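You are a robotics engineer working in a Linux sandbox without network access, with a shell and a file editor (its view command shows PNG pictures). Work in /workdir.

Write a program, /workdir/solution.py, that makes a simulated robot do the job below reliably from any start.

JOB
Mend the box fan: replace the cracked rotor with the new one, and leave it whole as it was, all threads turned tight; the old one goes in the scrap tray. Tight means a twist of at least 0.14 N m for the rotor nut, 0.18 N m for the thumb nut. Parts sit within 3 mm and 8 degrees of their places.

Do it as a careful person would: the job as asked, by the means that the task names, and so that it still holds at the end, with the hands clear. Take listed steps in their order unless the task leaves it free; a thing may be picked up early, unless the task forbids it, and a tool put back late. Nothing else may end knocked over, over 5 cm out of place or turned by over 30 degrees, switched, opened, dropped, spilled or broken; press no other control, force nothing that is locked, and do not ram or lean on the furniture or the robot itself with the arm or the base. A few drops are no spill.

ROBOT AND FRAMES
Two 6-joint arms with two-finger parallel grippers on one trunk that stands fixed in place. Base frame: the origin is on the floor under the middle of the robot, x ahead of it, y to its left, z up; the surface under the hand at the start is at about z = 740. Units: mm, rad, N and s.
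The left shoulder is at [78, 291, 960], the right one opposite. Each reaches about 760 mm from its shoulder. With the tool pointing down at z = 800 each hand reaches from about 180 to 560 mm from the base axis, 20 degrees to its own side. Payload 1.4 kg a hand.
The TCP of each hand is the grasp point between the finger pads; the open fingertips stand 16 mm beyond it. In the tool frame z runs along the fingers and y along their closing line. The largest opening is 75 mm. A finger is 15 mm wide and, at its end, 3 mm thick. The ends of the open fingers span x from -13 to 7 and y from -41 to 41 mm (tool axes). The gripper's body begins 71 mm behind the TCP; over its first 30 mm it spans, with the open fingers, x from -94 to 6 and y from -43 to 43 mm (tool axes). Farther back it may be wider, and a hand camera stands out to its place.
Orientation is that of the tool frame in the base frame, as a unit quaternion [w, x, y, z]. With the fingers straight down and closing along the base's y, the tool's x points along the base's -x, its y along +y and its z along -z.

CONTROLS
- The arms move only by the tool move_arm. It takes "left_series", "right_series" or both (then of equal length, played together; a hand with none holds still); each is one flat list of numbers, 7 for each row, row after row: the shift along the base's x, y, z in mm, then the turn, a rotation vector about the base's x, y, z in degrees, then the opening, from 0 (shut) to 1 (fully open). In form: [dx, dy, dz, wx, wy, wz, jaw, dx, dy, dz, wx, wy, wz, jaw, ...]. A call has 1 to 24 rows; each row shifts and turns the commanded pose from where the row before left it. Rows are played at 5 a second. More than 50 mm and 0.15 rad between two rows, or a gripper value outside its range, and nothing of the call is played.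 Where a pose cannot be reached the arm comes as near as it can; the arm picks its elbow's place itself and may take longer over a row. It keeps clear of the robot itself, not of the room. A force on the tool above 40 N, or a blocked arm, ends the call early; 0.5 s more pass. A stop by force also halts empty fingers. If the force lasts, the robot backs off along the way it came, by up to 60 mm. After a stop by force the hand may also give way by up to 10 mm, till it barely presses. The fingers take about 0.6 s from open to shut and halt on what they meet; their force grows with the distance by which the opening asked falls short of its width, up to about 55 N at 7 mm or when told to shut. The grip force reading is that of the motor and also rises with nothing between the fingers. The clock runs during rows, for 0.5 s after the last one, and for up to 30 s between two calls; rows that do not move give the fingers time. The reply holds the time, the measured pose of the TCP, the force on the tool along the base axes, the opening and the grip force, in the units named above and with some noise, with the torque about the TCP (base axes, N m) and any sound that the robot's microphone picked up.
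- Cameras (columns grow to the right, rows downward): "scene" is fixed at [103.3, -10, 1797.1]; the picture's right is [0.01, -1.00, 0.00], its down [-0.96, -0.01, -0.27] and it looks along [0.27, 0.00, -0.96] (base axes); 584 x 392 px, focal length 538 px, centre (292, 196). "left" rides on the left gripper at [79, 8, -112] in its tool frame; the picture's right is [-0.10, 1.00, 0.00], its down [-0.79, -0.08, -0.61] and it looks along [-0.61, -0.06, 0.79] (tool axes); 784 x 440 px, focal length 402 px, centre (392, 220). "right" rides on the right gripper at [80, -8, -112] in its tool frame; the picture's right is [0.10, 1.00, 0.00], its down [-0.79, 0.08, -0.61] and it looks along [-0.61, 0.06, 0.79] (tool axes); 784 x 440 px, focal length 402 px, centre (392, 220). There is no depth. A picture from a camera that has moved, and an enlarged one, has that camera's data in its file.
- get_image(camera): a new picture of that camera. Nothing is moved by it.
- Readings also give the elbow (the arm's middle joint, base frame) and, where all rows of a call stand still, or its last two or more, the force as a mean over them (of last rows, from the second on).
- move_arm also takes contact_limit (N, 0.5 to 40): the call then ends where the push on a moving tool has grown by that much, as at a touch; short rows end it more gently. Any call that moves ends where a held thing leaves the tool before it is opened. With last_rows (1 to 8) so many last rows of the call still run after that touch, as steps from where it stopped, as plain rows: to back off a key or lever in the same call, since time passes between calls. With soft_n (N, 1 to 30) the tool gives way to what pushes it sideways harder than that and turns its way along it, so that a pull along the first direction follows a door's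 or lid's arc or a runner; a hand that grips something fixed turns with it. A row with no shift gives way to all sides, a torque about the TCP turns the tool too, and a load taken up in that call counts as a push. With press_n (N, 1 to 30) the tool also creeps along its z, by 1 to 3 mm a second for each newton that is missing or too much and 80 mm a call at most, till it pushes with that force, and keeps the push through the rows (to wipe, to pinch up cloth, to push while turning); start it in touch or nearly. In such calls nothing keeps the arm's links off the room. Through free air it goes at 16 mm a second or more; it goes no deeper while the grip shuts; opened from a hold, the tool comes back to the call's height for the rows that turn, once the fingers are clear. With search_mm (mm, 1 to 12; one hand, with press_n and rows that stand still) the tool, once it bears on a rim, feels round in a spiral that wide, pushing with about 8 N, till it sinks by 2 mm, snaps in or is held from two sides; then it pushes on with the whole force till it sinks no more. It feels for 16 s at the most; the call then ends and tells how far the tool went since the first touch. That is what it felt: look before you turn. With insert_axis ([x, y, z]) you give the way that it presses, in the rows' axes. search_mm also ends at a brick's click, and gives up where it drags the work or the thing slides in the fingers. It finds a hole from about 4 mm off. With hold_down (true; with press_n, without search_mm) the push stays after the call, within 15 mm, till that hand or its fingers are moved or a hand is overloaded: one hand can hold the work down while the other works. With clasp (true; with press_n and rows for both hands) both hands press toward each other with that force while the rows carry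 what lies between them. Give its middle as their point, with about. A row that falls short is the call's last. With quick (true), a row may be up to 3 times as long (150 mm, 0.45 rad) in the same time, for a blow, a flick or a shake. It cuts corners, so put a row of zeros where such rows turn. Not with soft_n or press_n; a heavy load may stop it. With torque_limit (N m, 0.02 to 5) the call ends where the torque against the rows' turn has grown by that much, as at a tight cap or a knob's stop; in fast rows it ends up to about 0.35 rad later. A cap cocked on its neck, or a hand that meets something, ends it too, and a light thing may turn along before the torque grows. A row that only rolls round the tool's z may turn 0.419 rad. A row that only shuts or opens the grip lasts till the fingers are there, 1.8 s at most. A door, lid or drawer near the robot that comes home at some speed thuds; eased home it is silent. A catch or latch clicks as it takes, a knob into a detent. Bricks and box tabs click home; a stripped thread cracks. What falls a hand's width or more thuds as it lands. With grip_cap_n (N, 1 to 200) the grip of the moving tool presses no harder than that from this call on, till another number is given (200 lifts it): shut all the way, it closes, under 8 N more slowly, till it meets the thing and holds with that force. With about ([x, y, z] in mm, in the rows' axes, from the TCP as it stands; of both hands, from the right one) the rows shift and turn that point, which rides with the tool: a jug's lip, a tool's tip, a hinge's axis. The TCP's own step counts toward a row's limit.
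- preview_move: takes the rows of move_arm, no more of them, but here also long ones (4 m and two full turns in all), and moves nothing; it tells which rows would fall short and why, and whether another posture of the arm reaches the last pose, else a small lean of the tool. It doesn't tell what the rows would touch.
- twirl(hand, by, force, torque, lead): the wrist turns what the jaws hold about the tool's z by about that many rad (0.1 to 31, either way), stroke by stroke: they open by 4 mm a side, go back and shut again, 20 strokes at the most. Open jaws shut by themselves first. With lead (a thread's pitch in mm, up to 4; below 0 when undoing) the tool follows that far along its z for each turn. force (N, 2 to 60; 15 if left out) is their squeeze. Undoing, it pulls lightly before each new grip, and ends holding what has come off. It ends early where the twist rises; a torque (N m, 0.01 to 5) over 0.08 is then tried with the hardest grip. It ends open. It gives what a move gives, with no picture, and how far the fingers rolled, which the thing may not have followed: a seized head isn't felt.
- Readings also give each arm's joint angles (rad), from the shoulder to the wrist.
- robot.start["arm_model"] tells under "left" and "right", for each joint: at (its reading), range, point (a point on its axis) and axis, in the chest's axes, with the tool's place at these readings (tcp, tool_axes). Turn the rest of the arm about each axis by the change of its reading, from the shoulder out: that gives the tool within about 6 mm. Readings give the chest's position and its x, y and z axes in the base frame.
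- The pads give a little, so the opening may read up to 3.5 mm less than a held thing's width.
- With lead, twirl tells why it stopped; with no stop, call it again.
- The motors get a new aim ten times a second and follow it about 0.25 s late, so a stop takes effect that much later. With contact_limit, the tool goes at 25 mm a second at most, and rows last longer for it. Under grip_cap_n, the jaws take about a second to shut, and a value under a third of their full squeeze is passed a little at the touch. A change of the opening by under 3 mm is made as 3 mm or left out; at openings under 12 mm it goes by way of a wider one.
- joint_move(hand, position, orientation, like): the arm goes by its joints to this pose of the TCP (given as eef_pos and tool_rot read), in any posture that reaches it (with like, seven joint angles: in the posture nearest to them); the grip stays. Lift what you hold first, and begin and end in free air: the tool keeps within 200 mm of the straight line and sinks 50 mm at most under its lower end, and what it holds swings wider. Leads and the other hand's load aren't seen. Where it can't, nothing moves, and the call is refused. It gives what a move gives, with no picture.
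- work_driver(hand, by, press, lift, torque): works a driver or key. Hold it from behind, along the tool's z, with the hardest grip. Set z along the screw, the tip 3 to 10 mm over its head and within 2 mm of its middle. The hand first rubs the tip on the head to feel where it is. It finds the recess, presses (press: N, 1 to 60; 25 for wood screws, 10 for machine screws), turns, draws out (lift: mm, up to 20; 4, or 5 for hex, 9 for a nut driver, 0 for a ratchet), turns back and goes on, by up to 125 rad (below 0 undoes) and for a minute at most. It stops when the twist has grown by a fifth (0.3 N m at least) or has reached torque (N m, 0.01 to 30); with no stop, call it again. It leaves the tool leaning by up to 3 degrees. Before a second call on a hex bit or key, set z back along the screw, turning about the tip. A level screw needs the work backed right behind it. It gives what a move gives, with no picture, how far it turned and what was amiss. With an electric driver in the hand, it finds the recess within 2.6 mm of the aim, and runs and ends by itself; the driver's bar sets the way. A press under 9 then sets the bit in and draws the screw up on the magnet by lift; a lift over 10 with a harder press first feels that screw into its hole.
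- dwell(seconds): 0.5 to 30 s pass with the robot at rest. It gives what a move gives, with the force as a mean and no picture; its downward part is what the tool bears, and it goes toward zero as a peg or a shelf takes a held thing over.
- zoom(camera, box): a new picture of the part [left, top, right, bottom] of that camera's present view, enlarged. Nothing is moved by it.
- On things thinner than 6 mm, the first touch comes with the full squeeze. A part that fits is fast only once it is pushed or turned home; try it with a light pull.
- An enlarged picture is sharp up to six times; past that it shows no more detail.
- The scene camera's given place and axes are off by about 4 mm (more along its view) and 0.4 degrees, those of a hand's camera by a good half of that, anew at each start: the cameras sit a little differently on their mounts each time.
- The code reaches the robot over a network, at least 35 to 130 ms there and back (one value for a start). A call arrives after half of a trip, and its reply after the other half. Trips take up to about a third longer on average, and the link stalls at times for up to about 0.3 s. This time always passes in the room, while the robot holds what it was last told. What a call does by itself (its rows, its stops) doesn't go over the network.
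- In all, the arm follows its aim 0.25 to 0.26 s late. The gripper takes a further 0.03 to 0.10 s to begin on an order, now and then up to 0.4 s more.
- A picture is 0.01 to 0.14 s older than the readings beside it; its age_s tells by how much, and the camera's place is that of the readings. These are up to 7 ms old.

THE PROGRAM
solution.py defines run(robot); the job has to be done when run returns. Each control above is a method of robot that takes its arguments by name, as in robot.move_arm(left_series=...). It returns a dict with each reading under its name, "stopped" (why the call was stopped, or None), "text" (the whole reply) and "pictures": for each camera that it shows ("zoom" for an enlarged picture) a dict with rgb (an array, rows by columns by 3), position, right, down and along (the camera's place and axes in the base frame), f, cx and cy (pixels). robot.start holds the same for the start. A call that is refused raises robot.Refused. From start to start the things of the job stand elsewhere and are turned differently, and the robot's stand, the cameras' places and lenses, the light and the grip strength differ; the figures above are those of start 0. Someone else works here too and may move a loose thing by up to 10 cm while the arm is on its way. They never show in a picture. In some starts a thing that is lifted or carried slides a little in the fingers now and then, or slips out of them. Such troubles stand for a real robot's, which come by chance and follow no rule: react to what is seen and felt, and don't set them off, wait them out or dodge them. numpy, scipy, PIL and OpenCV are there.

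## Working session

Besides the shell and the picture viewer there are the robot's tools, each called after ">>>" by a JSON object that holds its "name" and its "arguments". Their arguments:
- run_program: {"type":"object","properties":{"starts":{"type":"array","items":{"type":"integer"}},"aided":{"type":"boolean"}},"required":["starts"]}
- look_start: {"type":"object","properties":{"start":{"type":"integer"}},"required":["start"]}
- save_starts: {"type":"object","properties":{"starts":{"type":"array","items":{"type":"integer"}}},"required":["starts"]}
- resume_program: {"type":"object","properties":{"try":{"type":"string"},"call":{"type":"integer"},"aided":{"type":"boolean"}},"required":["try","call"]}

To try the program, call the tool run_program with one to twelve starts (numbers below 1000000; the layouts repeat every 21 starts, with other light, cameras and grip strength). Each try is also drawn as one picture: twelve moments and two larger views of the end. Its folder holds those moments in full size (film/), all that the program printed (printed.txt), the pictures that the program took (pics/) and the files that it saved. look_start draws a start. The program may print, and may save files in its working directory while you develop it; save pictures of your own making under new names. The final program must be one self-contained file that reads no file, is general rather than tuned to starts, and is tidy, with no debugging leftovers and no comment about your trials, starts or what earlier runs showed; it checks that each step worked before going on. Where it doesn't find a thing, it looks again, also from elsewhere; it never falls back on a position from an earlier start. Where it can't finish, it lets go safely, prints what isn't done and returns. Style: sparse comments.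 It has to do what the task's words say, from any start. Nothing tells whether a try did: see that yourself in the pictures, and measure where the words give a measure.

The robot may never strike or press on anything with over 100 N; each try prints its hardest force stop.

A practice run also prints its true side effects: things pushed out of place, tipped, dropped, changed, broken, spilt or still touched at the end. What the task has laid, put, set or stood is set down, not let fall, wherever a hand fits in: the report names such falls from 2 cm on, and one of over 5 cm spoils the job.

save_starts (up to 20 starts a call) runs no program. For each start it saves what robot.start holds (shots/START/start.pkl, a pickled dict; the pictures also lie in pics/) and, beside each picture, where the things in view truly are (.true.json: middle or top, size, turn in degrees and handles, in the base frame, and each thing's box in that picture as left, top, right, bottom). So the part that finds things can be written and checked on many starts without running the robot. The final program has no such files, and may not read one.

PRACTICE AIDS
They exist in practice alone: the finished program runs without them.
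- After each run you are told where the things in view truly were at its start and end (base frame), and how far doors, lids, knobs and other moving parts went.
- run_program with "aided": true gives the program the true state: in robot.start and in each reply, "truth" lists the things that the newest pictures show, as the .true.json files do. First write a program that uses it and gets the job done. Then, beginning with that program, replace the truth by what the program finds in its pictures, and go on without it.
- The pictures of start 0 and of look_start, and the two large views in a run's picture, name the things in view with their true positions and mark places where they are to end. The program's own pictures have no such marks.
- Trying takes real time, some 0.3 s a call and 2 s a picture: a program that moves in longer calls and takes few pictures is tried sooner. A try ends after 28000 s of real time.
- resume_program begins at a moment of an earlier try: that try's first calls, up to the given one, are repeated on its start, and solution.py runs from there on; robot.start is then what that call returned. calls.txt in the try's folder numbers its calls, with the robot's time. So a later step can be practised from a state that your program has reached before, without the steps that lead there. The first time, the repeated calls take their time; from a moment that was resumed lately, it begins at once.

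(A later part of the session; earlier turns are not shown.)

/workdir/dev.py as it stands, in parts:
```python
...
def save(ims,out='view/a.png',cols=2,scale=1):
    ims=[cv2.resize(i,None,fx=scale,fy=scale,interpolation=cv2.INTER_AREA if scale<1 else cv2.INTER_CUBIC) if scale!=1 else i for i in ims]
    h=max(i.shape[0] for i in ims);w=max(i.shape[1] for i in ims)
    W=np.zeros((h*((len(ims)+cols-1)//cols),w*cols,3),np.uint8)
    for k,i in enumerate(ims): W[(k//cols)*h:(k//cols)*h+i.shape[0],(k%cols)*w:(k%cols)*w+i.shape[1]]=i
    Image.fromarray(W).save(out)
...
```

```bash
cd /workdir && cat src/v0.py
```

```text
import numpy as np, cv2
from scipy.spatial.transform import Rotation as Rot
UP=np.array([0.,0,1])
def rot(v): return Rot.from_rotvec(v).as_matrix()
def soft(x,at,width): return 1/(1+np.exp(np.clip((at-x)/width,-30,30)))
def colours(c):
    l=np.log(np.maximum(c,0)+3.0)
    return c.mean(-1),l[...,1]-l[...,0],l[...,1]-l[...,2]
def is_green(c):
    v,gr,gb=colours(c); return soft(gb,-0.04,0.02)*soft(gr,0.14,0.025)*soft(v,45,6)
def is_blue(c):
    v,gr,gb=colours(c); return soft(-gb,0.15,0.025)*soft(gr,0.17,0.03)
def is_dark(c):
    v,gr,gb=colours(c); return soft(-v,-85,8)*soft(-gr,-0.2,0.03)*soft(gb,-0.17,0.03)*soft(gr,-0.12,0.03)
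def is_pale(c):
    v,gr,gb=colours(c); return soft(v,80,10)*soft(-gr,-0.22,0.03)*soft(gb,-0.17,0.025)*soft(gr,-0.12,0.03)
def anything(c): return np.ones(c.shape[:-1])
def other(f): return lambda c:1-f(c)
class View:
    def __init__(s,pic,gain=None):
        rgb=pic['rgb'].astype(np.float32)
        if gain is None:
            sm=cv2.blur(rgb,(5,5))[::4,::4]; v,gr,gb=colours(sm)
            m=(gb<-0.14)&(gr>0.12)&(v>40)
            gain=np.array([67.,100,132])/np.median(sm[m],0)
        s.gain=gain; s.rgb=pic['rgb']; s.img=rgb*gain.astype(np.float32)
        s.p=np.array(pic['position'],float); 
        u,_,vt=np.linalg.svd(np.array([pic['right'],pic['down'],pic['along']]).T); s.R=u@vt
        s.f=pic['f']; s.c=np.array([pic['cx'],pic['cy']])-0.5; s.h,s.w=rgb.shape[:2]
    def project(s,X):
        d=(np.asarray(X,float)-s.p)@s.R
        return d[...,:2]/np.maximum(d[...,2:],1)*s.f+s.c
    def on_plane(s,uv,z):
        uv=np.asarray(uv,float)
        d=np.concatenate([(uv-s.c)/s.f,np.ones(uv.shape[:-1]+(1,))],-1)@s.R.T
        return s.p+d*((z-s.p[2])/d[...,2:])
    def sample(s,uv,img=None):
        uv=uv.astype(np.float32)
        return cv2.remap(s.img if img is None else img,uv[...,0],uv[...,1],cv2.INTER_LINEAR,borderMode=cv2.BORDER_REPLICATE)
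class Edges:
    """Points on 3D edges, with tangent, outward direction and the colours expected on either side."""
    def __init__(s):
        s.X=np.zeros((0,3)); s.T=np.zeros((0,3)); s.O=np.zeros((0,3)); s.kind=np.zeros(0,int); s.kinds=[]
    def add(s,X,T,O,inside,outside,keep=None):
        X=np.asarray(X,float); T=np.broadcast_to(T,X.shape); O=np.broadcast_to(O,X.shape)
        if keep is not None: X,T,O=X[keep],T[keep],O[keep]
        s.X=np.vstack([s.X,X]); s.T=np.vstack([s.T,T]); s.O=np.vstack([s.O,O])
        s.kind=np.concatenate([s.kind,np.full(len(X),len(s.kinds))]); s.kinds.append((inside,outside))
    def line(s,a,b,O,inside,outside,n=20,margin=0.08):
        a,b=np.array(a,float),np.array(b,float)
        t=np.linspace(margin,1-margin,n)[:,None]
        s.add(a+t*(b-a),(b-a)/np.linalg.norm(b-a),np.array(O,float),inside,outside)
    def circle(s,c,r,inside,outside,n=40,sign=1,a0=0,a1=2*np.pi,keep=None):
        a=a0+(np.arange(n)+0.5)/n*(a1-a0)
        O=np.stack([np.cos(a),np.sin(a),0*a],1)
        s.add(np.array(c,float)+r*O,np.cross(UP,O),sign*O,inside,outside,None if keep is None else keep(O))
    def select(s,keep):
        s.X,s.T,s.O,s.kind=s.X[keep],s.T[keep],s.O[keep],s.kind[keep]; return s
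def normals(view,E,R=np.eye(3),t=0):
    X=E.X@R.T+t
    uv=view.project(X); tn=view.project(X+0.1*E.T@R.T)-uv
    tn/=np.linalg.norm(tn,axis=1,keepdims=True)+1e-12
    n=np.stack([tn[:,1],-tn[:,0]],1)
    n*=np.sign(((view.project(X+0.1*E.O@R.T)-uv)*n).sum(1))[:,None]
    return uv,n
def find_edges(view,E,uv,n,reach,free=None):
    """For each point, the offset along its normal of the best edge, and that edge's strength."""
    k=np.arange(-reach-4,reach+5); tn=np.stack([-n[:,1],n[:,0]],1)
    at=uv[:,None]+k[None,:,None]*n[:,None]
    P=sum(view.sample(at+j*tn[:,None]) for j in (-1.5,-0.5,0.5,1.5))/4
    m=len(k)-8
    cut=lambda o:P[:,4+o:4+o+m]
    cin,cout=(cut(-2)+cut(-3))/2,(cut(2)+cut(3))/2
    step=cout-cin; size=np.linalg.norm(step,axis=-1); unit=step/(size[...,None]+1e-6)
    g=[((cut(o+1)-cut(o-1))*unit).sum(-1) for o in (-1,0,1)]
    score=np.minimum(g[1],size)*((g[1]>=g[0])&(g[1]>g[2]))
    score=np.minimum(score,60+0.1*score)
    for i,(a,b) in enumerate(E.kinds):
        j=E.kind==i
        if j.any(): score[j]*=a(cin[j])*b(cout[j])
    c=at[:,4:4+m]
    score*=(c[...,0]>4)&(c[...,0]<view.w-5)&(c[...,1]>4)&(c[...,1]<view.h-5)
    if free is not None: score*=view.sample(c,free)>0.99
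    best=np.argmax(score*np.exp(-0.5*(k[4:4+m]/(0.8*reach+0.5))**2),1); i=np.arange(len(uv))
    a,b,d=(x[i,best] for x in g)
    sub=np.clip(0.5*(a-d)/np.minimum(a-2*b+d,-1e-6),-0.6,0.6)
    return k[4+best]+sub,score[i,best]
def fit(view,E,R,t,sigma,reaches=(8,4,2,2),pivot=None,free=None,least=8):
    """Refine the pose (R, t) of model E. sigma: prior of turn (rad) and shift (mm), about pivot."""
    R0,t0=R,np.array(t,float); pivot=t0 if pivot is None else pivot
    W=np.diag(1/np.asarray(sigma,float)**2); x=np.zeros(6)
    def pose(x):
        Q=rot(x[:3]); return Q@R0,Q@(t0-pivot)+pivot+x[3:]
    for reach in reaches:
        R,t=pose(x); uv,n=normals(view,E,R,t)
        off,score=find_edges(view,E,uv,n,reach,free)
        ok=score>least; goal=uv+off[:,None]*n
        X,goal,n=E.X[ok],goal[ok],n[ok]
        def res(x):
            R,t=pose(x); return ((view.project(X@R.T+t)-goal)*n).sum(1)
        for it in range(4):
            r=res(x); h=[1e-4]*3+[1e-2]*3
            J=np.stack([(res(x+np.eye(6)[i]*h[i])-r)/h[i] for i in range(6)],1)
            c=max(0.5,reach/(2+it))
            w=1/(1+(r/c)**2)**2/max(1,reach/2)**2/1.5**2
            H=J.T@(J*w[:,None])+W
            x=x-np.linalg.solve(H,J.T@(w*r)+W@x)
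    r=res(x); R,t=pose(x)
    return dict(R=R,t=t,x=x,cov=np.linalg.inv(H),r=r,ok=ok,goal=goal,n=n,good=int((np.abs(r)<1).sum()))
MOUNT_P=np.array([79.27,7.79,-110.96])
MOUNT_R=Rot.from_matrix([[-0.0973,-0.7871,-0.6092],[0.9953,-0.077,-0.0596],[0,-0.6121,0.7908]]).as_matrix()
FINGER=np.array([[5.75,-2.55,16.14],[5.88,-7.33,-11.34],[6.29,-25.74,-56.36],[4.26,-0.3,17.07],[-7.8,0.57,13.35],[-55.31,-2.45,-40.03],
 [5.45,2.75,16.74],[6.13,7.38,-11.88],[5.71,23.47,-49.1],[3.53,25.14,-62.87],[3.45,0.46,18.37],[-9.55,-0.33,11.5],[-45.08,1.85,-28.63],[7.83,-31.02,-64.37],[7.67,-11.47,-64.25]])
FSEG=[(0,1,[0,-1,0],12),(1,2,[0,-1,0],25),(3,4,[0,1,0],5),(4,5,[0,1,0],25),(6,7,[0,1,0],12),(7,8,[0,1,0],20),(8,9,[0,1,0],10),(10,11,[0,-1,0],5),(11,12,[0,-1,0],25),(13,14,[0,0,1],12),(0,3,[1,0,1],2),(6,10,[1,0,1],2)]
def finger_points(op,sg):
    V=FINGER.copy(); V[:6,1]-=op/2; V[6:,1]+=op/2
    return V*[1,sg,1]
def finger_edges(op,sg):
    E=Edges(); V=finger_points(op,sg)
    for a,b,O,n in FSEG: E.line(V[a],V[b],np.array(O)*[1,sg,1],is_dark,other(is_dark),n,0.15 if n>2 else 0.35)
    return E
def nominal_mount(sg):
    M=np.diag([1,sg,1]); return M@MOUNT_P,M@MOUNT_R@np.diag([sg,1,1])
def fit_mount(pic,op,sg):
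    v=View(pic); v.p,v.R=nominal_mount(sg)
    F=fit(v,finger_edges(op,sg),np.eye(3),np.zeros(3),[0.003]*3+[2.5]*3,(22,14,8,4,2,2),pivot=v.p)
    return F['R'].T@(v.p-F['t']),F['R'].T@v.R,F
def finger_mask(view,mount,op,sg):
    p,R=view.p,view.R; view.p,view.R=mount
    V=finger_points(op,sg); uv=view.project(V)
    base=view.project([[6,-200,-62],[6,200,-62],[6,200,-100],[6,-200,-100]]); view.p,view.R=p,R
    m=np.ones((view.h,view.w),np.uint8)
    for idx in ([2,1,0,3,4,5],[9,8,7,6,10,11,12]):
        P=uv[idx]; P=np.vstack([P,[P[-1,0],9000],[P[0,0],9000]]).astype(np.int32)
        cv2.fillPoly(m,[P],0); cv2.polylines(m,[P],True,0,9)
    cv2.fillPoly(m,[base.astype(np.int32)],0)
    return m.astype(np.float32)
DIM=dict(px=79.4,py=94.4,pz=748.,half=70.,corner=11.5,top=800.4,hole=62.,nr=12.64,nz=822.,knob=15.,kz=812.3)
CORN=np.array([[1,1],[-1,1],[-1,-1],[1,-1]])
def hidden(X,eye,nuts,D):
    d=eye-X; h=np.zeros(len(X),bool)
    at=lambda z:X[:,:2]+d[:,:2]*((z-X[:,2])/d[:,2])[:,None]
    for z in np.linspace(750,D['top'],8): h|=(X[:,2]<z-1)&(np.abs(at(z)).max(1)<D['half']+1)
    for k in nuts:
        for z,r in ((803,9),(808,9),(812,14),(817,14),(823,14)): h|=(X[:,2]<z-3)&(np.linalg.norm(at(z)-57*CORN[k],axis=1)<r)
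    return h
def fan_edges(eye,nuts,guard,D=DIM):
    E=Edges(); h,r,top=D['half'],D['corner'],D['top']
    for O in ([1,0,0],[0,1,0],[-1,0,0],[0,-1,0]):
        O=np.array(O,float); T=np.cross(UP,O); a,b=(D['px'],D['py']) if O[0] else (D['py'],D['px'])
        E.line(O*a-T*b+UP*D['pz'],O*a+T*b+UP*D['pz'],O,is_pale,other(is_pale),30,0.03)
        E.line(O*h-T*(h-r)+UP*top,O*h+T*(h-r)+UP*top,O,is_green,is_green if eye@O>h+8 else other(is_green),40,0.01)
    for k,c in enumerate(CORN):
        a=k*np.pi/2; cc=np.append(c*(h-r),top)
        E.circle(cc,r,is_green,anything,6,1,a,a+np.pi/2)
        d=eye[:2]-cc[:2]; L=np.linalg.norm(d)
        if L>r+10:
            for sg in (-1,1):
                b=np.arctan2(d[1],d[0])+sg*np.arccos(r/L); O=np.array([np.cos(b),np.sin(b),0])
                n0=len(E.X); E.line(cc+r*O-UP*40,cc+r*O,O,is_green,other(is_green),10)
                if not (O[:2]*c>0).all(): E.O[n0:]=0
    if not guard: E.circle([0,0,top],D['hole'],is_green,anything,90,-1)
    else: E.circle([0,0,D['kz']],D['knob'],is_green,other(is_green),30,keep=lambda O:O[:,:2]@eye[:2]<D['knob'])
    for k in nuts: E.circle(np.append(57*CORN[k],D['nz']),D['nr'],is_dark,other(is_dark),32,keep=lambda O:O[:,:2]@(eye[:2]-57*CORN[k])<D['nr'])
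    return E
def fan_patches(eye,nuts):
    g=np.arange(-66,67,6.); X=np.array([[x,y,800] for x in g for y in g if np.hypot(x,y)>66 and np.hypot(max(abs(x)-60,0),max(abs(y)-60,0))<8])
    t=np.linspace(-1,1,15); sides=[];plate=[];table=[]
    for O in ([1,0,0],[0,1,0],[-1,0,0],[0,-1,0]):
        O=np.array(O,float); T=np.cross(UP,O); a,b=(80,95) if O[0] else (95,80)
        if eye@O>75: sides+=[O*70+T*55*u+UP*z for u in t for z in (775,792)]
        plate+=[O*(a-4)+T*(b-4)*u+UP*748 for u in t]
        table+=[O*(a+m)+T*(b+m)*u+UP*740 for u in t for m in (6,14)]
        if eye@O<70: table+=[O*75+T*70*u+UP*800 for u in t if np.abs(((O*75+T*70*u+UP*800-eye)*(eye[2]-748)/(eye[2]-800)+eye)@O)>a+3]
    out=[]
    for P,f in ((X,is_green),(plate,is_pale),(table,is_blue)):
        P=np.array(P); P=P[~hidden(P,eye,nuts,DIM)]
        if f is is_green and sides: P=np.vstack([P,sides])
        out.append((P,f))
    if len(nuts): out.append((np.array([[*(57*CORN[k]+o),823] for k in nuts for o in np.vstack([5*CORN,[[0,0]]])]),is_dark))
    return out
def coarse(view,patches,centre,free,span,rolls=(0,),scales=(1,),step=4):
    """Turn and shift the camera to where the coloured patches match best."""
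    small=cv2.resize(view.img,None,fx=1/step,fy=1/step,interpolation=cv2.INTER_AREA)
    seen=cv2.resize(free,small.shape[1::-1],interpolation=cv2.INTER_AREA)
    n=int(span/step); pad=2*n+1
    maps=[np.pad((f(small)-0.45)*seen,pad) for P,f in patches]
    best=(-1e9,); p0,R0=view.p,view.R; ax=(centre-p0)/np.linalg.norm(centre-p0)
    for roll in rolls:
        for sc in scales:
            view.R=rot(ax*roll)@R0; view.p=centre+(p0-centre)*sc; S=np.zeros((pad,pad))
            for (P,f),m in zip(patches,maps):
                for u,v in np.round((view.project(P)+.5)/step-.5).astype(int)+pad-n:
                    if 0<=u<=m.shape[1]-pad and 0<=v<=m.shape[0]-pad: S+=m[v:v+pad,u:u+pad]
            j,i=np.unravel_index(S.argmax(),S.shape)
            if S.max()>best[0]: best=(S.max(),view.p,view.R,np.array([i-n,j-n])*step)
    _,view.p,view.R,d=best
    b=np.append((view.project(centre)+d-view.c)/view.f,1); b=view.R@b/np.linalg.norm(b)
    view.R=rot(np.cross(b,ax))@view.R
    return best[0]
def fit_fan(view,free,nuts,guard,span=70,D=DIM):
    c=np.array([0,0,790.])
    if span:
        coarse(view,fan_patches(view.p,nuts),c,free,span,np.radians([-6,-3,0,3,6]),(0.94,1,1.06))
        coarse(view,fan_patches(view.p,nuts),c,free,12,np.radians([-2,-1,0,1,2]),(0.97,0.985,1,1.015,1.03))
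    for reaches in ((14,10,6,4),(4,2,2)):
        E=fan_edges(view.p,nuts,guard,D); keep=~hidden(E.X,view.p,nuts,D)&(np.abs(E.O).sum(1)>0); E.select(keep)
        F=fit(view,E,np.eye(3),np.zeros(3),[0.05]*3+[10]*3,reaches,pivot=c,free=free)
        view.p,view.R=F['R'].T@(view.p-F['t']),F['R'].T@view.R
    F['E']=E; F['keep']=keep
    return F
class Chain:
    def __init__(s,start,side):
        m=start['arm_model'][side]; use=[i for i,r in enumerate(m['range']) if r[1]>r[0]]; s.use=use
        B=np.array(start['chest axes']).T; o=np.array(start['chest position'])
        s.at=np.array(m['at'])[use]; s.lim=np.array(m['range'])[use]
        s.point=np.array(m['point'])[use]@B.T+o; ax=np.array(m['axis'])[use]@B.T; s.axis=ax/np.linalg.norm(ax,axis=1,keepdims=True)
        s.tcp=B@m['tcp']+o; s.R=Rot.from_matrix(B@np.array(m['tool_axes']).T).as_matrix()
    def forward(s,q):
        R,t=np.eye(3),np.zeros(3); ax,pt=[],[]
        for a,p,Q in zip(s.axis,s.point,Rot.from_rotvec(s.axis*(q-s.at)[:,None]).as_matrix()):
            ax.append(R@a); pt.append(R@p+t); t=t+R@(p-Q@p); R=R@Q
        p=R@s.tcp+t; ax=np.array(ax); pt=np.array(pt)
        return p,R@s.R,np.vstack([np.cross(ax,p-pt).T,ax.T]),pt
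    def inverse(s,p,R,q):
        q=np.array(q,float)
        for _ in range(40):
            p1,R1,J,_=s.forward(q); e=np.concatenate([p-p1,200*Rot.from_matrix(R@R1.T).as_rotvec()]); J=J*[[1],[1],[1],[200],[200],[200]]
            if np.linalg.norm(e)<0.05: break
            d=np.linalg.solve(J.T@J+25*np.eye(6),J.T@e); q=q+d/max(1,np.abs(d).max()/0.4)
        return q,np.linalg.norm(e)
```

```bash
cd /workdir && cat src/arm0.py src/arm1.py; echo -------; sed -n '/^def run/,$p' solution.py; cat dev.py
```

```text
import pickle, os
np.set_printoptions(precision=2, suppress=True, linewidth=170)
LOG=[]
def quat(q): return Rot.from_quat([q[1],q[2],q[3],q[0]]).as_matrix()
def rotvec(R): return Rot.from_matrix(R).as_rotvec()
def down(yaw): return rot(UP*np.radians(yaw))@np.diag([-1.,1,-1])
def yaw_of(R): return np.degrees(np.arctan2(-R[1,0],-R[0,0]))
class Hand:
    PLAY=np.radians([0.2,0.12,0.15,0.15,0.15,0.2])
    def __init__(s,robot,side):
        s.robot,s.side,s.sg=robot,side,1 if side=='left' else -1
        s.chain=Chain(robot.start,side); s.mount=nominal_mount(s.sg)
        s.x=np.zeros(24); s.P=np.diag(np.concatenate([np.radians([1.5,1.5,1.5,2.5,2,3]),[8,8,4],[1,1,1],np.radians([.3]*6),s.PLAY])**2)
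        s.read(robot.start); s.seen_q=s.q; s.cp,s.cR=s.p.copy(),s.R.copy(); s.jaw=1.0
    def read(s,r):
        s.last=r; k=s.side+'_'
        s.p=np.array(r[k+'eef_pos']); s.R=quat(r[k+'tool_rot']); s.q=np.array(r[k+'joint angles'])[s.chain.use]
        s.F=np.array(r[k+'wrist_force']); s.T=np.array(r[k+'wrist_torque']); s.gap=r[k+'opening']; s.gf=r[k+'grasp_force']
        return r
    def error(s,q):
        x=s.x; dq=q-[0.7,0.7,1.3,1.1,1.57,0.5]; keep=np.exp(-np.abs(q-s.seen_q)/0.25)
        p0,R0,_,_=s.chain.forward(q); p1,R1,J,_=s.chain.forward(q+x[:6]+x[12:18]*dq+x[18:]*keep)
        H=np.hstack([J,np.eye(6,3),np.vstack([R1,np.zeros((3,3))]),J*dq,J])
        return p1-p0+x[6:9]+R1@x[9:12],R1@R0.T,H,keep
    def pose(s):
        dp,dR,_,_=s.error(s.q); return s.p+dp,dR@s.R
    def learn(s,p,R,cov):
        keep=s.error(s.q)[3]; k=np.concatenate([np.ones(18),keep])
        s.x*=k; s.P=s.P*np.outer(k,k); s.P[18:,18:]+=np.diag((1.1-keep**2)*s.PLAY**2); s.seen_q=s.q
        x0=s.x.copy()
        for _ in range(3):
            H=s.error(s.q)[2]; p1,R1=s.pose(); e=np.concatenate([p-p1,rotvec(R@R1.T)])
            K=s.P@H.T@np.linalg.inv(H@s.P@H.T+cov); s.x=x0+K@(e+H@(s.x-x0))
        s.P=s.P-K@H@s.P
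    def reading_for(s,p,R):
        q,pr,Rr=s.q,p,R
        for _ in range(3):
            q,miss=s.chain.inverse(pr,Rr,q); dp,dR,_,_=s.error(q); pr,Rr=p-dp,dR.T@R
        return pr,Rr,q
    def shift(s,d,w=np.zeros(3),step=40,turn=8,hold=0,**kw):
        d=np.array(d,float); w=np.degrees(w)
        n=int(max(1,np.ceil(np.linalg.norm(d)/step),np.ceil(np.linalg.norm(w)/turn)))
        rows=[[*d/n,*w/n,s.jaw]]*n+[[0]*6+[s.jaw]]*hold
        for i in range(0,len(rows),24):
            r=s.read(s.robot.move_arm(**{s.side+'_series':[float(x) for row in rows[i:i+24] for x in row]},**kw))
            if r['stopped']: break
        s.cp=s.cp+d; s.cR=rot(np.radians(w))@s.cR
        if r['stopped'] or 'press_n' in kw or 'soft_n' in kw: s.cp,s.cR=s.p.copy(),s.R.copy()
        return r
    def move(s,p,R,gap=None,**kw):
        if gap is not None: s.jaw=gap/75
        pr,Rr,_=s.reading_for(np.array(p,float),R)
        return s.shift(pr-s.cp,rotvec(Rr@s.cR.T),**kw)
    def settle(s,p,R,tol=0.7,tries=4):
        for _ in range(tries):
            p1,R1=s.pose(); e=p-p1; w=rotvec(R@R1.T)
            if np.linalg.norm(e)<tol and np.linalg.norm(w)<0.012: break
            s.shift(0.8*e,0.8*w)
    def grip(s,gap,**kw):
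        s.jaw=gap/75; return s.shift([0,0,0],**kw)
    def view(s,box=None,tag=''):
        r=s.robot.get_image(camera=s.side) if box is None else s.robot.zoom(camera=s.side,box=[int(b) for b in box])
        pic=list(r['pictures'].values())[0]; v=View(pic,None if box is None else s.gain); s.gain=v.gain
        p,R=s.pose(); v.p,v.R=p+R@s.mount[0],R@s.mount[1]; v.pic=pic; v.free=finger_mask(v,s.mount,s.gap,s.sg); s.truth=r.get('truth')
        LOG.append(dict(tag=tag,side=s.side,pic=pic,p=s.p,R=s.R,q=s.q,open=s.gap,truth=r.get('truth'),mount=s.mount,vp=v.p,vR=v.R,gain=v.gain))
        return v
    def calibrate(s):
        p,R,F=fit_mount(s.view(tag='fingers').pic,s.gap,s.sg); s.mount=p,R; print('mount',p,F['good'])
    def sight(s,c,nuts,guard,span=0,tag='fan'):
        v=s.view(tag=tag); p0,R0=s.pose(); v.p=v.p-c
        F=fit_fan(v,v.free,nuts,guard,span); v.p=v.p+c
        R=v.R@s.mount[1].T; p=v.p-R@s.mount[0]; LOG[-1].update(vp=v.p,vR=v.R,nuts=list(nuts),guard=guard,c=c)
        arm=p-c-[0,0,790]; A=np.zeros((6,6)); A[:3,3:]=A[3:,:3]=np.eye(3); A[:3,:3]=np.cross(np.eye(3),arm).T
        s.learn(p,R,A@F['cov']@A.T)
        print('   sight',s.side,'at',p-c,'innov',p-p0,np.degrees(rotvec(R@R0.T)),'tilt',np.degrees(R[:2,2]),F['good'],len(F['r']))
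        return v
    def show(s,tag=''):
        p,R=s.pose()
        print(tag,'t',s.last['t'],'p',p,'yaw %.1f'%yaw_of(R),'tilt',np.degrees(R[:2,2]),'err',s.p-s.cp,'F',s.F,'T',s.T,'gap',s.gap,'gf',s.gf,'stop',s.last['stopped'],extra(s.last))
def extra(r):
    return [l for l in r['text'].split('\n') if not l.startswith(('left_','right_','t:','chest'))]
def dump(): pickle.dump(LOG,open('log.pkl','wb'))
def thing(T,name): return [np.array(t['centre']) for t in T if t['name']==name and 'centre' in t]
def tell(T,*names): print('   truth',[(t['name'],t['centre'],t['yaw'],t['tilt']) for t in T if t['name'] in names and 'centre' in t])
def scene(robot,X,half):
    P=robot.start['pictures']['scene']; d=np.array(X)-P['position']; z=d@P['along']; u=np.array([P['cx']+P['f']*(d@P['right'])/z,P['cy']+P['f']*(d@P['down'])/z])
    w=max(half*P['f']/z,49); h=w*392/584
    return robot.zoom(camera='scene',box=[int(u[0]-w),int(u[1]-h),int(u[0]+w),int(u[1]+h)])
def follow(s,poses,**kw):
    rows=[]; q=s.q
    for p,R in poses:
        pr,Rr=p,R
        for _ in range(2):
            q,miss=s.chain.inverse(pr,Rr,q); dp,dR,_,_=s.error(q); pr,Rr=p-dp,dR.T@R
        d,w=pr-s.cp,np.degrees(rotvec(Rr@s.cR.T)); n=int(max(1,np.ceil(np.linalg.norm(d)/45),np.ceil(np.linalg.norm(w)/(24 if kw.get('quick') else 8.5))))
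        rows+=[[*d/n,*w/n,s.jaw]]*n; s.cp,s.cR=pr,Rr
    for i in range(0,len(rows),24):
        r=s.read(s.robot.move_arm(**{s.side+'_series':[float(x) for row in rows[i:i+24] for x in row]},**kw))
        if r['stopped']: s.cp,s.cR=s.p.copy(),s.R.copy(); break
    return r
Hand.follow=follow
def arc(s,p,y0,y1,dz=0,step=8,**kw):
    n=int(np.ceil(abs(y1-y0)/step))
    return s.follow([(p+UP*dz*k/n,down(y0+(y1-y0)*k/n)) for k in range(1,n+1)],**kw)
Hand.arc=arc
def nuttruth(r,n,name='thumb nut'):
    return [(t['centre'],t['yaw'],t['tilt']) for t in r['truth'] if t['name']==name and np.linalg.norm(np.array(t['centre'][:2])-n[:2])<40]
GRIP=np.array([-1.5,0,10.])
def aim(yaw,pitch): return rot(UP*np.radians(yaw))@rot([0,-np.radians(pitch),0])@np.diag([-1.,1,-1])
def solve(s,g,R,q=None):
    p=g-R@GRIP; pr,Rr=p,R; q=s.q if q is None else q
    for _ in range(2):
        q,miss=s.chain.inverse(pr,Rr,q); dp,dR,_,_=s.error(q); pr,Rr=p-dp,dR.T@R
    q,miss=s.chain.inverse(pr,Rr,q)
    ok=miss<0.5 and q[2]>0.45 and (q>s.chain.lim[:,0]+0.06).all() and (q<s.chain.lim[:,1]-0.06).all()
    return pr,Rr,q,ok
Hand.solve=solve
def bearing(s,g): d=g-s.chain.point[0]; return np.degrees(np.arctan2(d[1],d[0]))
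Hand.bearing=bearing
def sweep(s,g,pitch):
    mid=s.bearing(g); out=[]
    _,_,q0,ok=s.solve(g,aim(mid,pitch),s.chain.at)
    if not ok: return mid,mid
    for sg in (-1,1):
        q=q0; a=0
        while a<108:
            _,_,q,ok=s.solve(g,aim(mid+sg*(a+6),pitch),q)
            if not ok: break
            a+=6
        out.append(mid+sg*a)
    return out
Hand.sweep=sweep
def play(s,steps,**kw):
    rows=[]; q=s.q; quick=kw.get('quick')
    for st in steps:
        if np.isscalar(st): s.jaw=st/75; rows.append([0]*6+[s.jaw]); continue
        if st is None: rows.append([0]*6+[s.jaw]); continue
        pr,Rr,q,ok=s.solve(*st,q)
        d,w=pr-s.cp,np.degrees(rotvec(Rr@s.cR.T)); n=int(max(1,np.ceil(np.linalg.norm(d)/45),np.ceil(np.linalg.norm(w)/(25 if quick else 8.5))))
        rows+=[[*d/n,*w/n,s.jaw]]*n; s.cp,s.cR=pr,Rr
    for i in range(0,len(rows),24):
        r=s.read(s.robot.move_arm(**{s.side+'_series':[float(x) for row in rows[i:i+24] for x in row]},**kw))
        if r['stopped'] or 'out of reach' in r['text']: s.cp,s.cR=s.p.copy(),s.R.copy(); print('  STOP',extra(r)); break
    s.lag=s.p-s.cp
    s.cp=s.cp+0.4*(s.p-s.cp); s.cR=rot(0.4*rotvec(s.R@s.cR.T))@s.cR
    return r
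Hand.play=play
def where(s): p,R=s.pose(); return p+R@GRIP,R
Hand.where=where
def go(s,g,yaw,pitch,gap=None,step=40,**kw):
    if gap is not None: s.jaw=gap/75
    g0,R0=s.where(); y0=yaw_of(R0); y0+=360*np.round((s.bearing(g0)-y0)/360); p0=np.degrees(np.arcsin(-R0[2,0])); g=np.array(g,float)
    n=int(max(1,np.ceil(np.linalg.norm(g-g0)/step),np.ceil(np.hypot(yaw-y0,pitch-p0)/(20 if kw.get('quick') else 7.5))))
    return s.play([(g0+(g-g0)*k/n,aim(y0+(yaw-y0)*k/n,p0+(pitch-p0)*k/n)) for k in range(1,n+1)],**kw)
Hand.go=go
def home(s,g,R,tol=0.7,tries=3):
    for _ in range(tries):
        g1,R1=s.where()
        if np.linalg.norm(g-g1)<tol and np.linalg.norm(rotvec(R@R1.T))<0.012: break
        s.cp,s.cR=s.p.copy(),s.R.copy(); s.play([(g1+0.9*(g-g1),R)])
Hand.home=home
def turn(g,y0,y1,pitch,dz=0,step=20):
    n=int(np.ceil(abs(y1-y0)/step)); return [(g+UP*dz*k/n,aim(y0+(y1-y0)*k/n,pitch)) for k in range(1,n+1)]
import time
T0=time.time()
def say(s,tag,ref=0):
    g,R=s.where(); print(tag,'t %.0f/%.0f'%(s.last['t'],time.time()-T0),'g',g-ref,'yaw %.1f'%yaw_of(R),'lag',s.lag,'F',s.F,'T',s.T,'gap',s.gap,'gf',s.gf,s.last['stopped'] or '')
Hand.say=say
def keep(robot,hands,name,**more):
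    pickle.dump(dict(h={h.side:{k:v for k,v in h.__dict__.items() if k not in('robot','last','truth')} for h in hands},**more),open(name+'.pkl','wb'))
-------
def run(robot):
  try:
    L=Hand(robot,'left'); A=Hand(robot,'right'); H=[L,A]
    c=thing(robot.start['truth'],'box fan case')[0]*[1,1,0]; nr=thing(robot.start['truth'],'new rotor')[0]
    def rest(h): h.go(h.where()[0]*[1,1,0]+[0,0,880],yaw_of(h.R),15); h.go([260,430*h.sg,930],0,15,quick=True)
    for h in H: h.go([260,430*h.sg,930],0,15); h.calibrate()
    for h in H:
        h.go(c+[-70,30*h.sg,910],h.bearing(c)*0.7,10); h.sight(c,range(4),True,70); rest(h)
    left=[0,1,2,3]; cur=None
    for j,k in enumerate([2,3,1,0]):
        n=c+np.append(57*CORN[k],0); h=min(H,key=lambda h:np.linalg.norm((n-h.chain.point[0])[:2]))
        if cur is not None and cur is not h: rest(cur)
        cur=h; g=n+[0,0,817]
        pitch=max((15,20,25),key=lambda a:np.diff(h.sweep(g+UP*12,a))[0]-2*a); y0,y1=h.sweep(g+UP*12,pitch); mid=h.bearing(g); print('NUT',k,h.side,pitch,y0,y1)
        h.go(n+[0,0,850],mid,pitch,45); h.sight(c,left,True,20)
        h.go(g,mid,pitch,step=12); h.sight(c,left,True); h.home(g,aim(mid,pitch)); left.remove(k)
        done=0; h.play(turn(g,mid,y0,pitch)+[None],quick=True); first=True
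        while done<6.4*360:
            dz=(y1-y0)/360
            h.play(([] if first else [33]+turn(g,y1,y0,pitch,0,23)+[None])+[20]+turn(g,y0,y1,pitch,dz,21),quick=True); first=False
            g=g+UP*dz; done+=y1-y0
            if j==0 or done>5.7*360 or done<300: h.say('turn',g); print('  ',done,nuttruth(h.last,n))
        h.play(turn(g+UP*3,y1,mid,pitch,0,8)); h.say('lift',g); print('  ',nuttruth(h.last,n))
        if nuttruth(h.last,n)[0][0][2]<821: print('not free'); return
        h.go(g+UP*25,mid,pitch,step=10); h.sight(c,left,True,tag='held'); h.view([294,100,490,210],tag='heldzoom')
        s=c+[-100+45*j,-152,0] if h is A else c+[-108-10*(c[0]>400),55*(j-2)+40,0] if c[0]>400 else c+[-110,135+50*j,0]
        if h is L and c[0]>400: s=c+[-140,55*(j-2)+40,0]
        ys=h.bearing(s)*0.5
        h.go(s+[0,0,848],ys,pitch); h.go(s+[0,0,762],ys,pitch); h.go(s+[0,0,753],ys,pitch,step=4); h.say('down',s)
        h.play([42]); h.go(s+[0,0,790],ys,pitch); h.view(tag='parked'); print('  ',nuttruth(h.last,s)); h.go(s+[0,0,860],ys,pitch)
    h=min(H,key=lambda h:np.linalg.norm((c-h.chain.point[0])[:2]))
    if cur is not h: rest(cur)
    mid=h.bearing(c); pitch=15
    h.go(c+[-40,0,890],mid,pitch,50); h.sight(c,[],True,20); scene(robot,c+[0,0,800],100)
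    g=c+[0,0,813.2]
    h.go(g+UP*20,mid,pitch); h.sight(c,[],True); h.go(g,mid,pitch,step=8); h.sight(c,[],True); h.home(g,aim(mid,pitch)); h.say('knob',g); h.play([22]); h.say('grip',g)
    for dz in (5,12,25,45):
        h.go(g+UP*dz,mid,pitch,step=5); h.say('lift',g); tell(h.last['truth'],'wire guard')
    h.view(tag='guardheld'); scene(robot,c+[0,0,830],120)
    s=c+[-112,-285,0] if h is A else c+[-100,400,0]
    h.go(s+[0,0,860],mid,pitch); h.go(s+[0,0,762],mid,pitch); h.go(s+[0,0,752.5],mid,pitch,step=4); h.say('down',s); h.play([50]); h.go(s+[0,0,800],mid,pitch); h.view(tag='guardparked'); tell(h.truth,'wire guard')
    h.go(s+[0,0,870],mid,pitch)
    h.go(c+[-50,0,900],mid,pitch); h.sight(c,[],False,20,'open'); scene(robot,c+[0,0,800],100)
    h.go(c+[0,0,850],mid,pitch); h.sight(c,[],False,0,'open')
    keep(robot,H,'state',c=c,side=h.side)
  finally: dump()
import sys,pickle,glob,json
sys.path.insert(0,'src')
import numpy as np,cv2
from PIL import Image
np.set_printoptions(precision=2,suppress=True,linewidth=170)
def save(ims,out='view/a.png',cols=2,scale=1):
    ims=[cv2.resize(i,None,fx=scale,fy=scale,interpolation=cv2.INTER_AREA if scale<1 else cv2.INTER_CUBIC) if scale!=1 else i for i in ims]
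    h=max(i.shape[0] for i in ims);w=max(i.shape[1] for i in ims)
    W=np.zeros((h*((len(ims)+cols-1)//cols),w*cols,3),np.uint8)
    for k,i in enumerate(ims): W[(k//cols)*h:(k//cols)*h+i.shape[0],(k%cols)*w:(k%cols)*w+i.shape[1]]=i
    Image.fromarray(W).save(out)
def dots(im,uv,col,sc=1,r=1):
    for u in np.atleast_2d(uv):
        if np.all(np.abs(u)<1e4): cv2.circle(im,(int(((u[0]+.5)*sc-.5)*16),int(((u[1]+.5)*sc-.5)*16)),int(r*16),col,-1,cv2.LINE_AA,4)
def big(rgb,sc): return cv2.resize(rgb,None,fx=sc,fy=sc,interpolation=cv2.INTER_CUBIC)
```

```bash
cd /workdir && ls runs/009_start8/pics | tail -40; python3 -c "
from dev import *
L=pickle.load(open('runs/009_start8/log.pkl','rb'))
for i,l in enumerate(L): print(i,l['tag'],l['side'],l['p'],l['open'])
ims=[l['pic']['rgb'] for l in L if l['tag'] in ('guardheld','guardparked','open')]
save(ims)
"; cat /tmp/top.log | head -30; tail -30 runs/009_start8/printed.txt
```

```text
098_right.json
098_right.png
100_right.json
100_right.png
123_right.json
123_right.png
124_zoom.json
124_zoom.png
130_right.json
130_right.png
134_right.json
134_right.png
136_right.json
136_right.png
157_right.json
157_right.png
158_zoom.json
158_zoom.png
164_right.json
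164_right.png
167_right.json
167_right.png
168_zoom.json
168_zoom.png
170_right.json
170_right.png
172_right.json
172_right.png
182_right.json
182_right.png
183_zoom.json
183_zoom.png
189_right.json
189_right.png
192_right.json
192_right.png
193_zoom.json
193_zoom.png
195_right.json
195_right.png
0 fingers left [255.2 430.1 940.5] 75.1
1 fingers right [ 255.9 -430.5  937.3] 75.1
2 fan left [285.1 -57.8 920.1] 75.1
3 fan right [ 284.4 -120.8  920.8] 75.1
4 fan right [ 302.3 -149.6  861.1] 44.9
5 fan right [ 301.6 -148.8  826.7] 44.9
6 held right [ 301.9 -147.6  857.3] 24.1
7 heldzoom right [ 301.9 -147.6  857.3] 24.1
8 parked right [ 256.9 -243.3  798.1] 42.2
9 fan right [ 413.3 -149.2  861.9] 44.9
10 fan right [ 414.3 -148.2  827. ] 44.9
11 held right [ 413.  -145.9  856.7] 23.8
12 heldzoom right [ 413.  -145.9  856.7] 23.8
13 parked right [ 300.9 -242.7  799.3] 41.8
14 fan right [302.2 -35.  859.2] 44.9
15 fan right [302.6 -33.8 828.3] 44.9
16 held right [301.2 -32.9 857.4] 24.1
17 heldzoom right [301.2 -32.9 857.4] 24.1
18 parked right [ 347.3 -243.1  798.5] 42.2
19 fan right [414.1 -34.7 859.7] 45.2
20 fan right [416. -33. 830.] 45.2
21 held right [418.6 -32.5 856.1] 24.1
22 heldzoom right [418.6 -32.5 856.1] 24.1
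23 parked right [ 390.5 -242.4  796.8] 42.2
24 fan right [322.4 -89.8 899.8] 50.0
25 fan right [359.6 -91.6 842.8] 50.0
26 fan right [359.3 -90.6 824.1] 50.0
27 guardheld right [359.9 -90.  868.5] 28.2
28 guardparked right [ 245.1 -378.4  808.7] 50.3
29 open right [306.4 -90.9 909.2] 50.3
30 open right [359.6 -93.4 859.7] 50.3
  PID USER      PR  NI    VIRT    RES    SHR S  %CPU  %MEM     TIME+ COMMAND
 1969 agent     20   0  406476  96956  48972 R  91.1   2.4   0:01.91 python3.13
 1958 agent     20   0  406620  96888  48888 R  19.2   2.4   0:01.80 python3.13
    1 root      10 -10   69452  16172   9976 S   4.8   0.4   0:17.09 process_a+
   41 root      20   0       0      0      0 S   4.8   0.0   0:00.22 kcompactd0
    2 root      20   0       0      0      0 S   0.0   0.0   0:00.00 kthreadd
  PID USER      PR  NI    VIRT    RES    SHR S  %CPU  %MEM     TIME+ COMMAND
    1 root      10 -10   68676  15332   9976 S   0.0   0.4   0:17.33 process_a+
    2 root      20   0       0      0      0 S   0.0   0.0   0:00.00 kthreadd
    3 root      20   0       0      0      0 S   0.0   0.0   0:00.00 pool_work+
    4 root       0 -20       0      0      0 I   0.0   0.0   0:00.00 kworker/R+
    5 root       0 -20       0      0      0 I   0.0   0.0   0:00.00 kworker/R+
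  PID USER      PR  NI    VIRT    RES    SHR S  %CPU  %MEM     TIME+ COMMAND
 1958 agent     20   0  409792 100132  48888 S  39.4   2.5   0:03.33 python3.13
  440 root      20   0   45516  33552   5696 S   4.9   0.8   0:30.67 python3.13
 1951 agent     20   0   19400  15772   8768 S   4.9   0.4   0:00.43 python3.13
 1965 agent     20   0  409708 100268  49012 S   4.9   2.5   0:03.15 python3.13
    1 root      10 -10   68716  15384   9976 S   0.0   0.4   0:17.51 process_a+
  PID USER      PR  NI    VIRT    RES    SHR S  %CPU  %MEM     TIME+ COMMAND
 1969 agent     20   0  412760 103304  48972 R  73.8   2.5   0:04.01 python3.13
    1 root      10 -10   69320  16012   9976 S   0.0   0.4   0:17.75 process_a+
    2 root      20   0       0      0      0 S   0.0   0.0   0:00.00 kthreadd
    3 root      20   0       0      0      0 S   0.0   0.0   0:00.00 pool_work+
    4 root       0 -20       0      0      0 I   0.0   0.0   0:00.00 kworker/R+
  PID USER      PR  NI    VIRT    RES    SHR S  %CPU  %MEM     TIME+ COMMAND
    1 root      10 -10   68620  15260   9976 S   0.0   0.4   0:17.99 process_a+
    2 root      20   0       0      0      0 S   0.0   0.0   0:00.00 kthreadd
    3 root      20   0       0      0      0 S   0.0   0.0   0:00.00 pool_work+
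    4 root       0 -20       0      0      0 I   0.0   0.0   0:00.00 kworker/R+
    5 root       0 -20       0      0      0 I   0.0   0.0   0:00.00 kworker/R+
   [([394.0, -243.0, 750.0], -26.0, 0)]
   sight right at [-40.52  -0.89 899.08] innov [-0.06  0.74 -0.  ] [ 0.18 -0.11  0.29] tilt [12.33  8.91] 148 170
   sight right at [ -2.93  -3.37 842.39] innov [-0.16 -0.92 -0.3 ] [ 0.05 -0.01  0.02] tilt [12.17  8.16] 122 143
   sight right at [ -2.91  -2.42 823.81] innov [ 0.13 -0.29 -0.18] [-0.06 -0.08 -0.01] tilt [12.02  8.59] 123 138
knob t 348/373 g [-0.26  0.03  0.01] yaw 34.8 lag [-0.28 -0.07 -0.11] F [ 0.6  0.9 -0.2] T [-0.02  0.03  0.  ] gap 50.0 gf 0.1 
grip t 350/374 g [-0.29  0.04  0.  ] yaw 35.2 lag [-0.17 -0.04 -0.07] F [ 0.5  0.7 -0.5] T [ 0.03 -0.01 -0.03] gap 28.2 gf 58.0 
lift t 351/375 g [-0.71 -0.38  3.86] yaw 35.2 lag [-0.7  -0.4  -1.15] F [ 0.1  0.8 -1.5] T [ 0.03  0.   -0.02] gap 28.2 gf 58.0 
   truth [('wire guard', [359.0, -90.0, 810.0], -90.0, 0)]
lift t 352/375 g [-1.13 -0.27 11.35] yaw 35.2 lag [-1.1  -0.21 -0.59] F [-0.3  0.8 -1.4] T [0.02 0.05 0.04] gap 28.2 gf 57.5 
   truth [('wire guard', [359.0, -90.0, 818.0], -90.0, 1)]
lift t 353/376 g [-0.13  0.02 24.97] yaw 35.2 lag [-0.11  0.09  0.02] F [ 0.1 -0.8 -1.8] T [-0.01  0.01 -0.02] gap 28.2 gf 57.7 
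   truth [('wire guard', [360.0, -90.0, 831.0], -90.0, 1)]
lift t 354/377 g [ 1.01  0.5  45.51] yaw 35.1 lag [0.99 0.49 0.49] F [ 4.2  3.6 -1.4] T [ 0.03 -0.02  0.  ] gap 28.2 gf 57.9 
   truth [('wire guard', [360.0, -88.0, 852.0], -90.0, 0)]
down t 359/381 g [ -0.32   0.17 753.17] yaw 35.0 lag [-0.3   0.12  0.64] F [-2.2  1.7  1.7] T [ 0.03  0.08 -0.08] gap 28.2 gf 58.2 
   truth [('wire guard', [249.0, -374.0, 747.0], -90.0, 0)]
   sight right at [-57.06  -2.32 908.55] innov [-0.89  0.11  0.42] [ 0.3  -0.11  0.17] tilt [12.4   8.98] 244 254
   sight right at [ -2.2   -6.04 859.51] innov [ 0.92 -1.58 -0.02] [-0.09  0.07  0.03] tilt [12.03  8.22] 172 185
Traceback (most recent call last):
  File "solution.py", line 446, in run
    keep(robot,H,'state',c=c,side=h.side)
    ~~~~^^^^^^^^^^^^^^^^^^^^^^^^^^^^^^^^^
  File "solution.py", line 401, in keep
    pickle.dump(dict(h={h.side:{k:v for k,v in h.__dict__.items() if k not in('robot','last','truth')} for h in hands},**more),open(name+'.pkl','wb'))
    ~~~~~~~~~~~^^^^^^^^^^^^^^^^^^^^^^^^^^^^^^^^^^^^^^^^^^^^^^^^^^^^^^^^^^^^^^^^^^^^^^^^^^^^^^^^^^^^^^^^^^^^^^^^^^^^^^^^^^^^^^^^^^^^^^^^^^^^^^^^^^^^^^^
_pickle.PicklingError: Can't pickle <class '<run_path>.Chain'>: import of module '<run_path>' failed
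```

View /workdir/view/a.png

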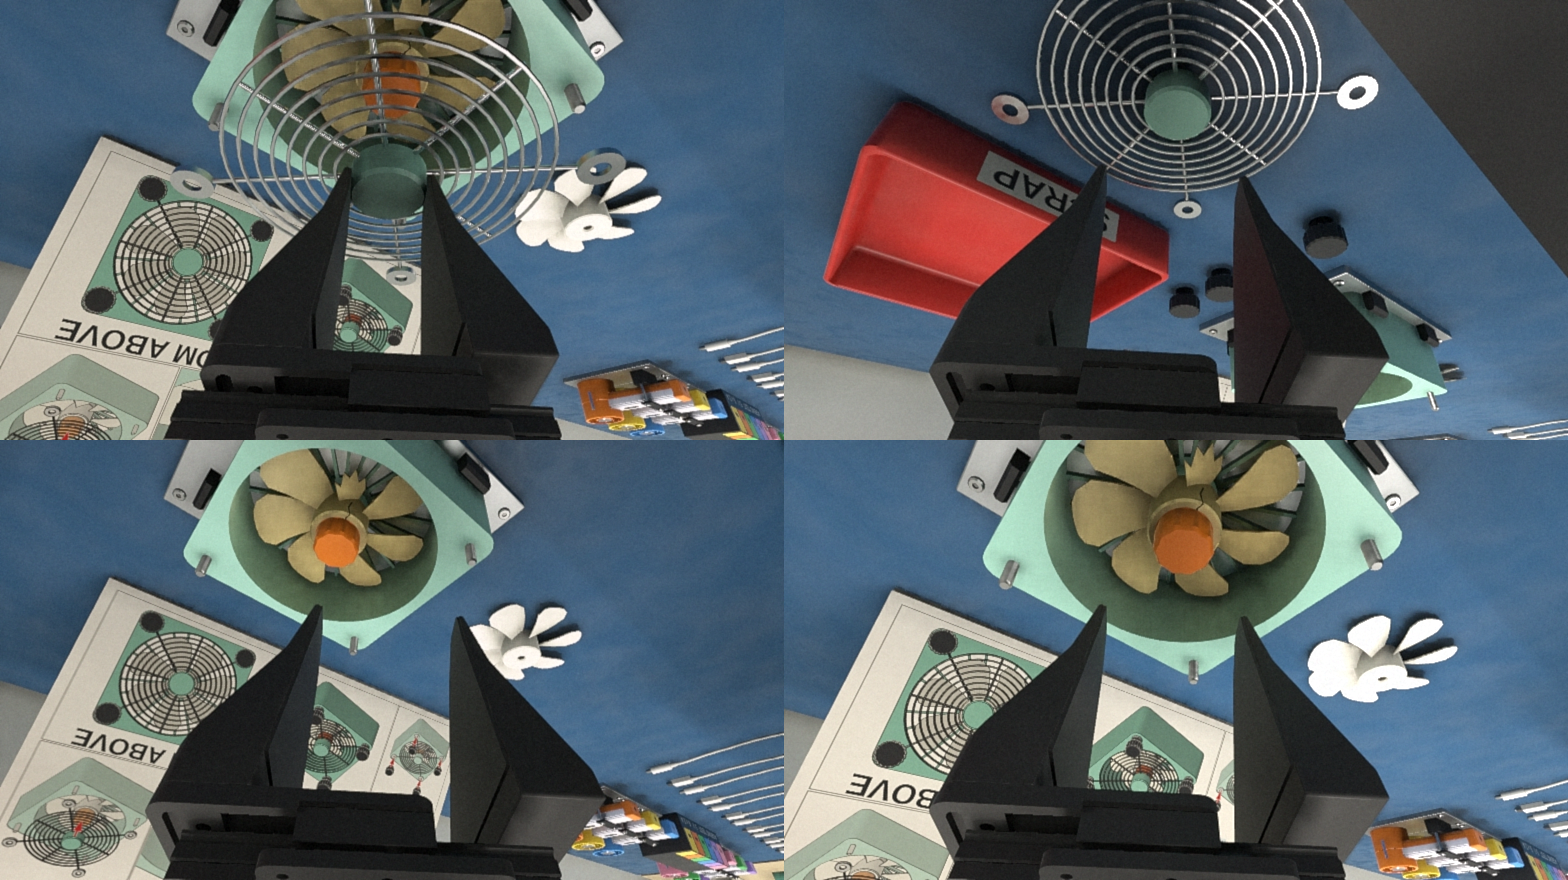

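```bash
cd /workdir && python3 -c "
from dev import *
L=pickle.load(open('runs/009_start8/log.pkl','rb'))
ims=[L[i]['pic']['rgb'] for i in (5,6,7,8,21,22)]
save(ims)
ims=[np.array(Image.open('runs/009_start8/pics/%s_zoom.png'%n).convert('RGB')) for n in ('168','183','193')]
save(ims,'view/b.png',3)
"
```

```text
(no output)
```

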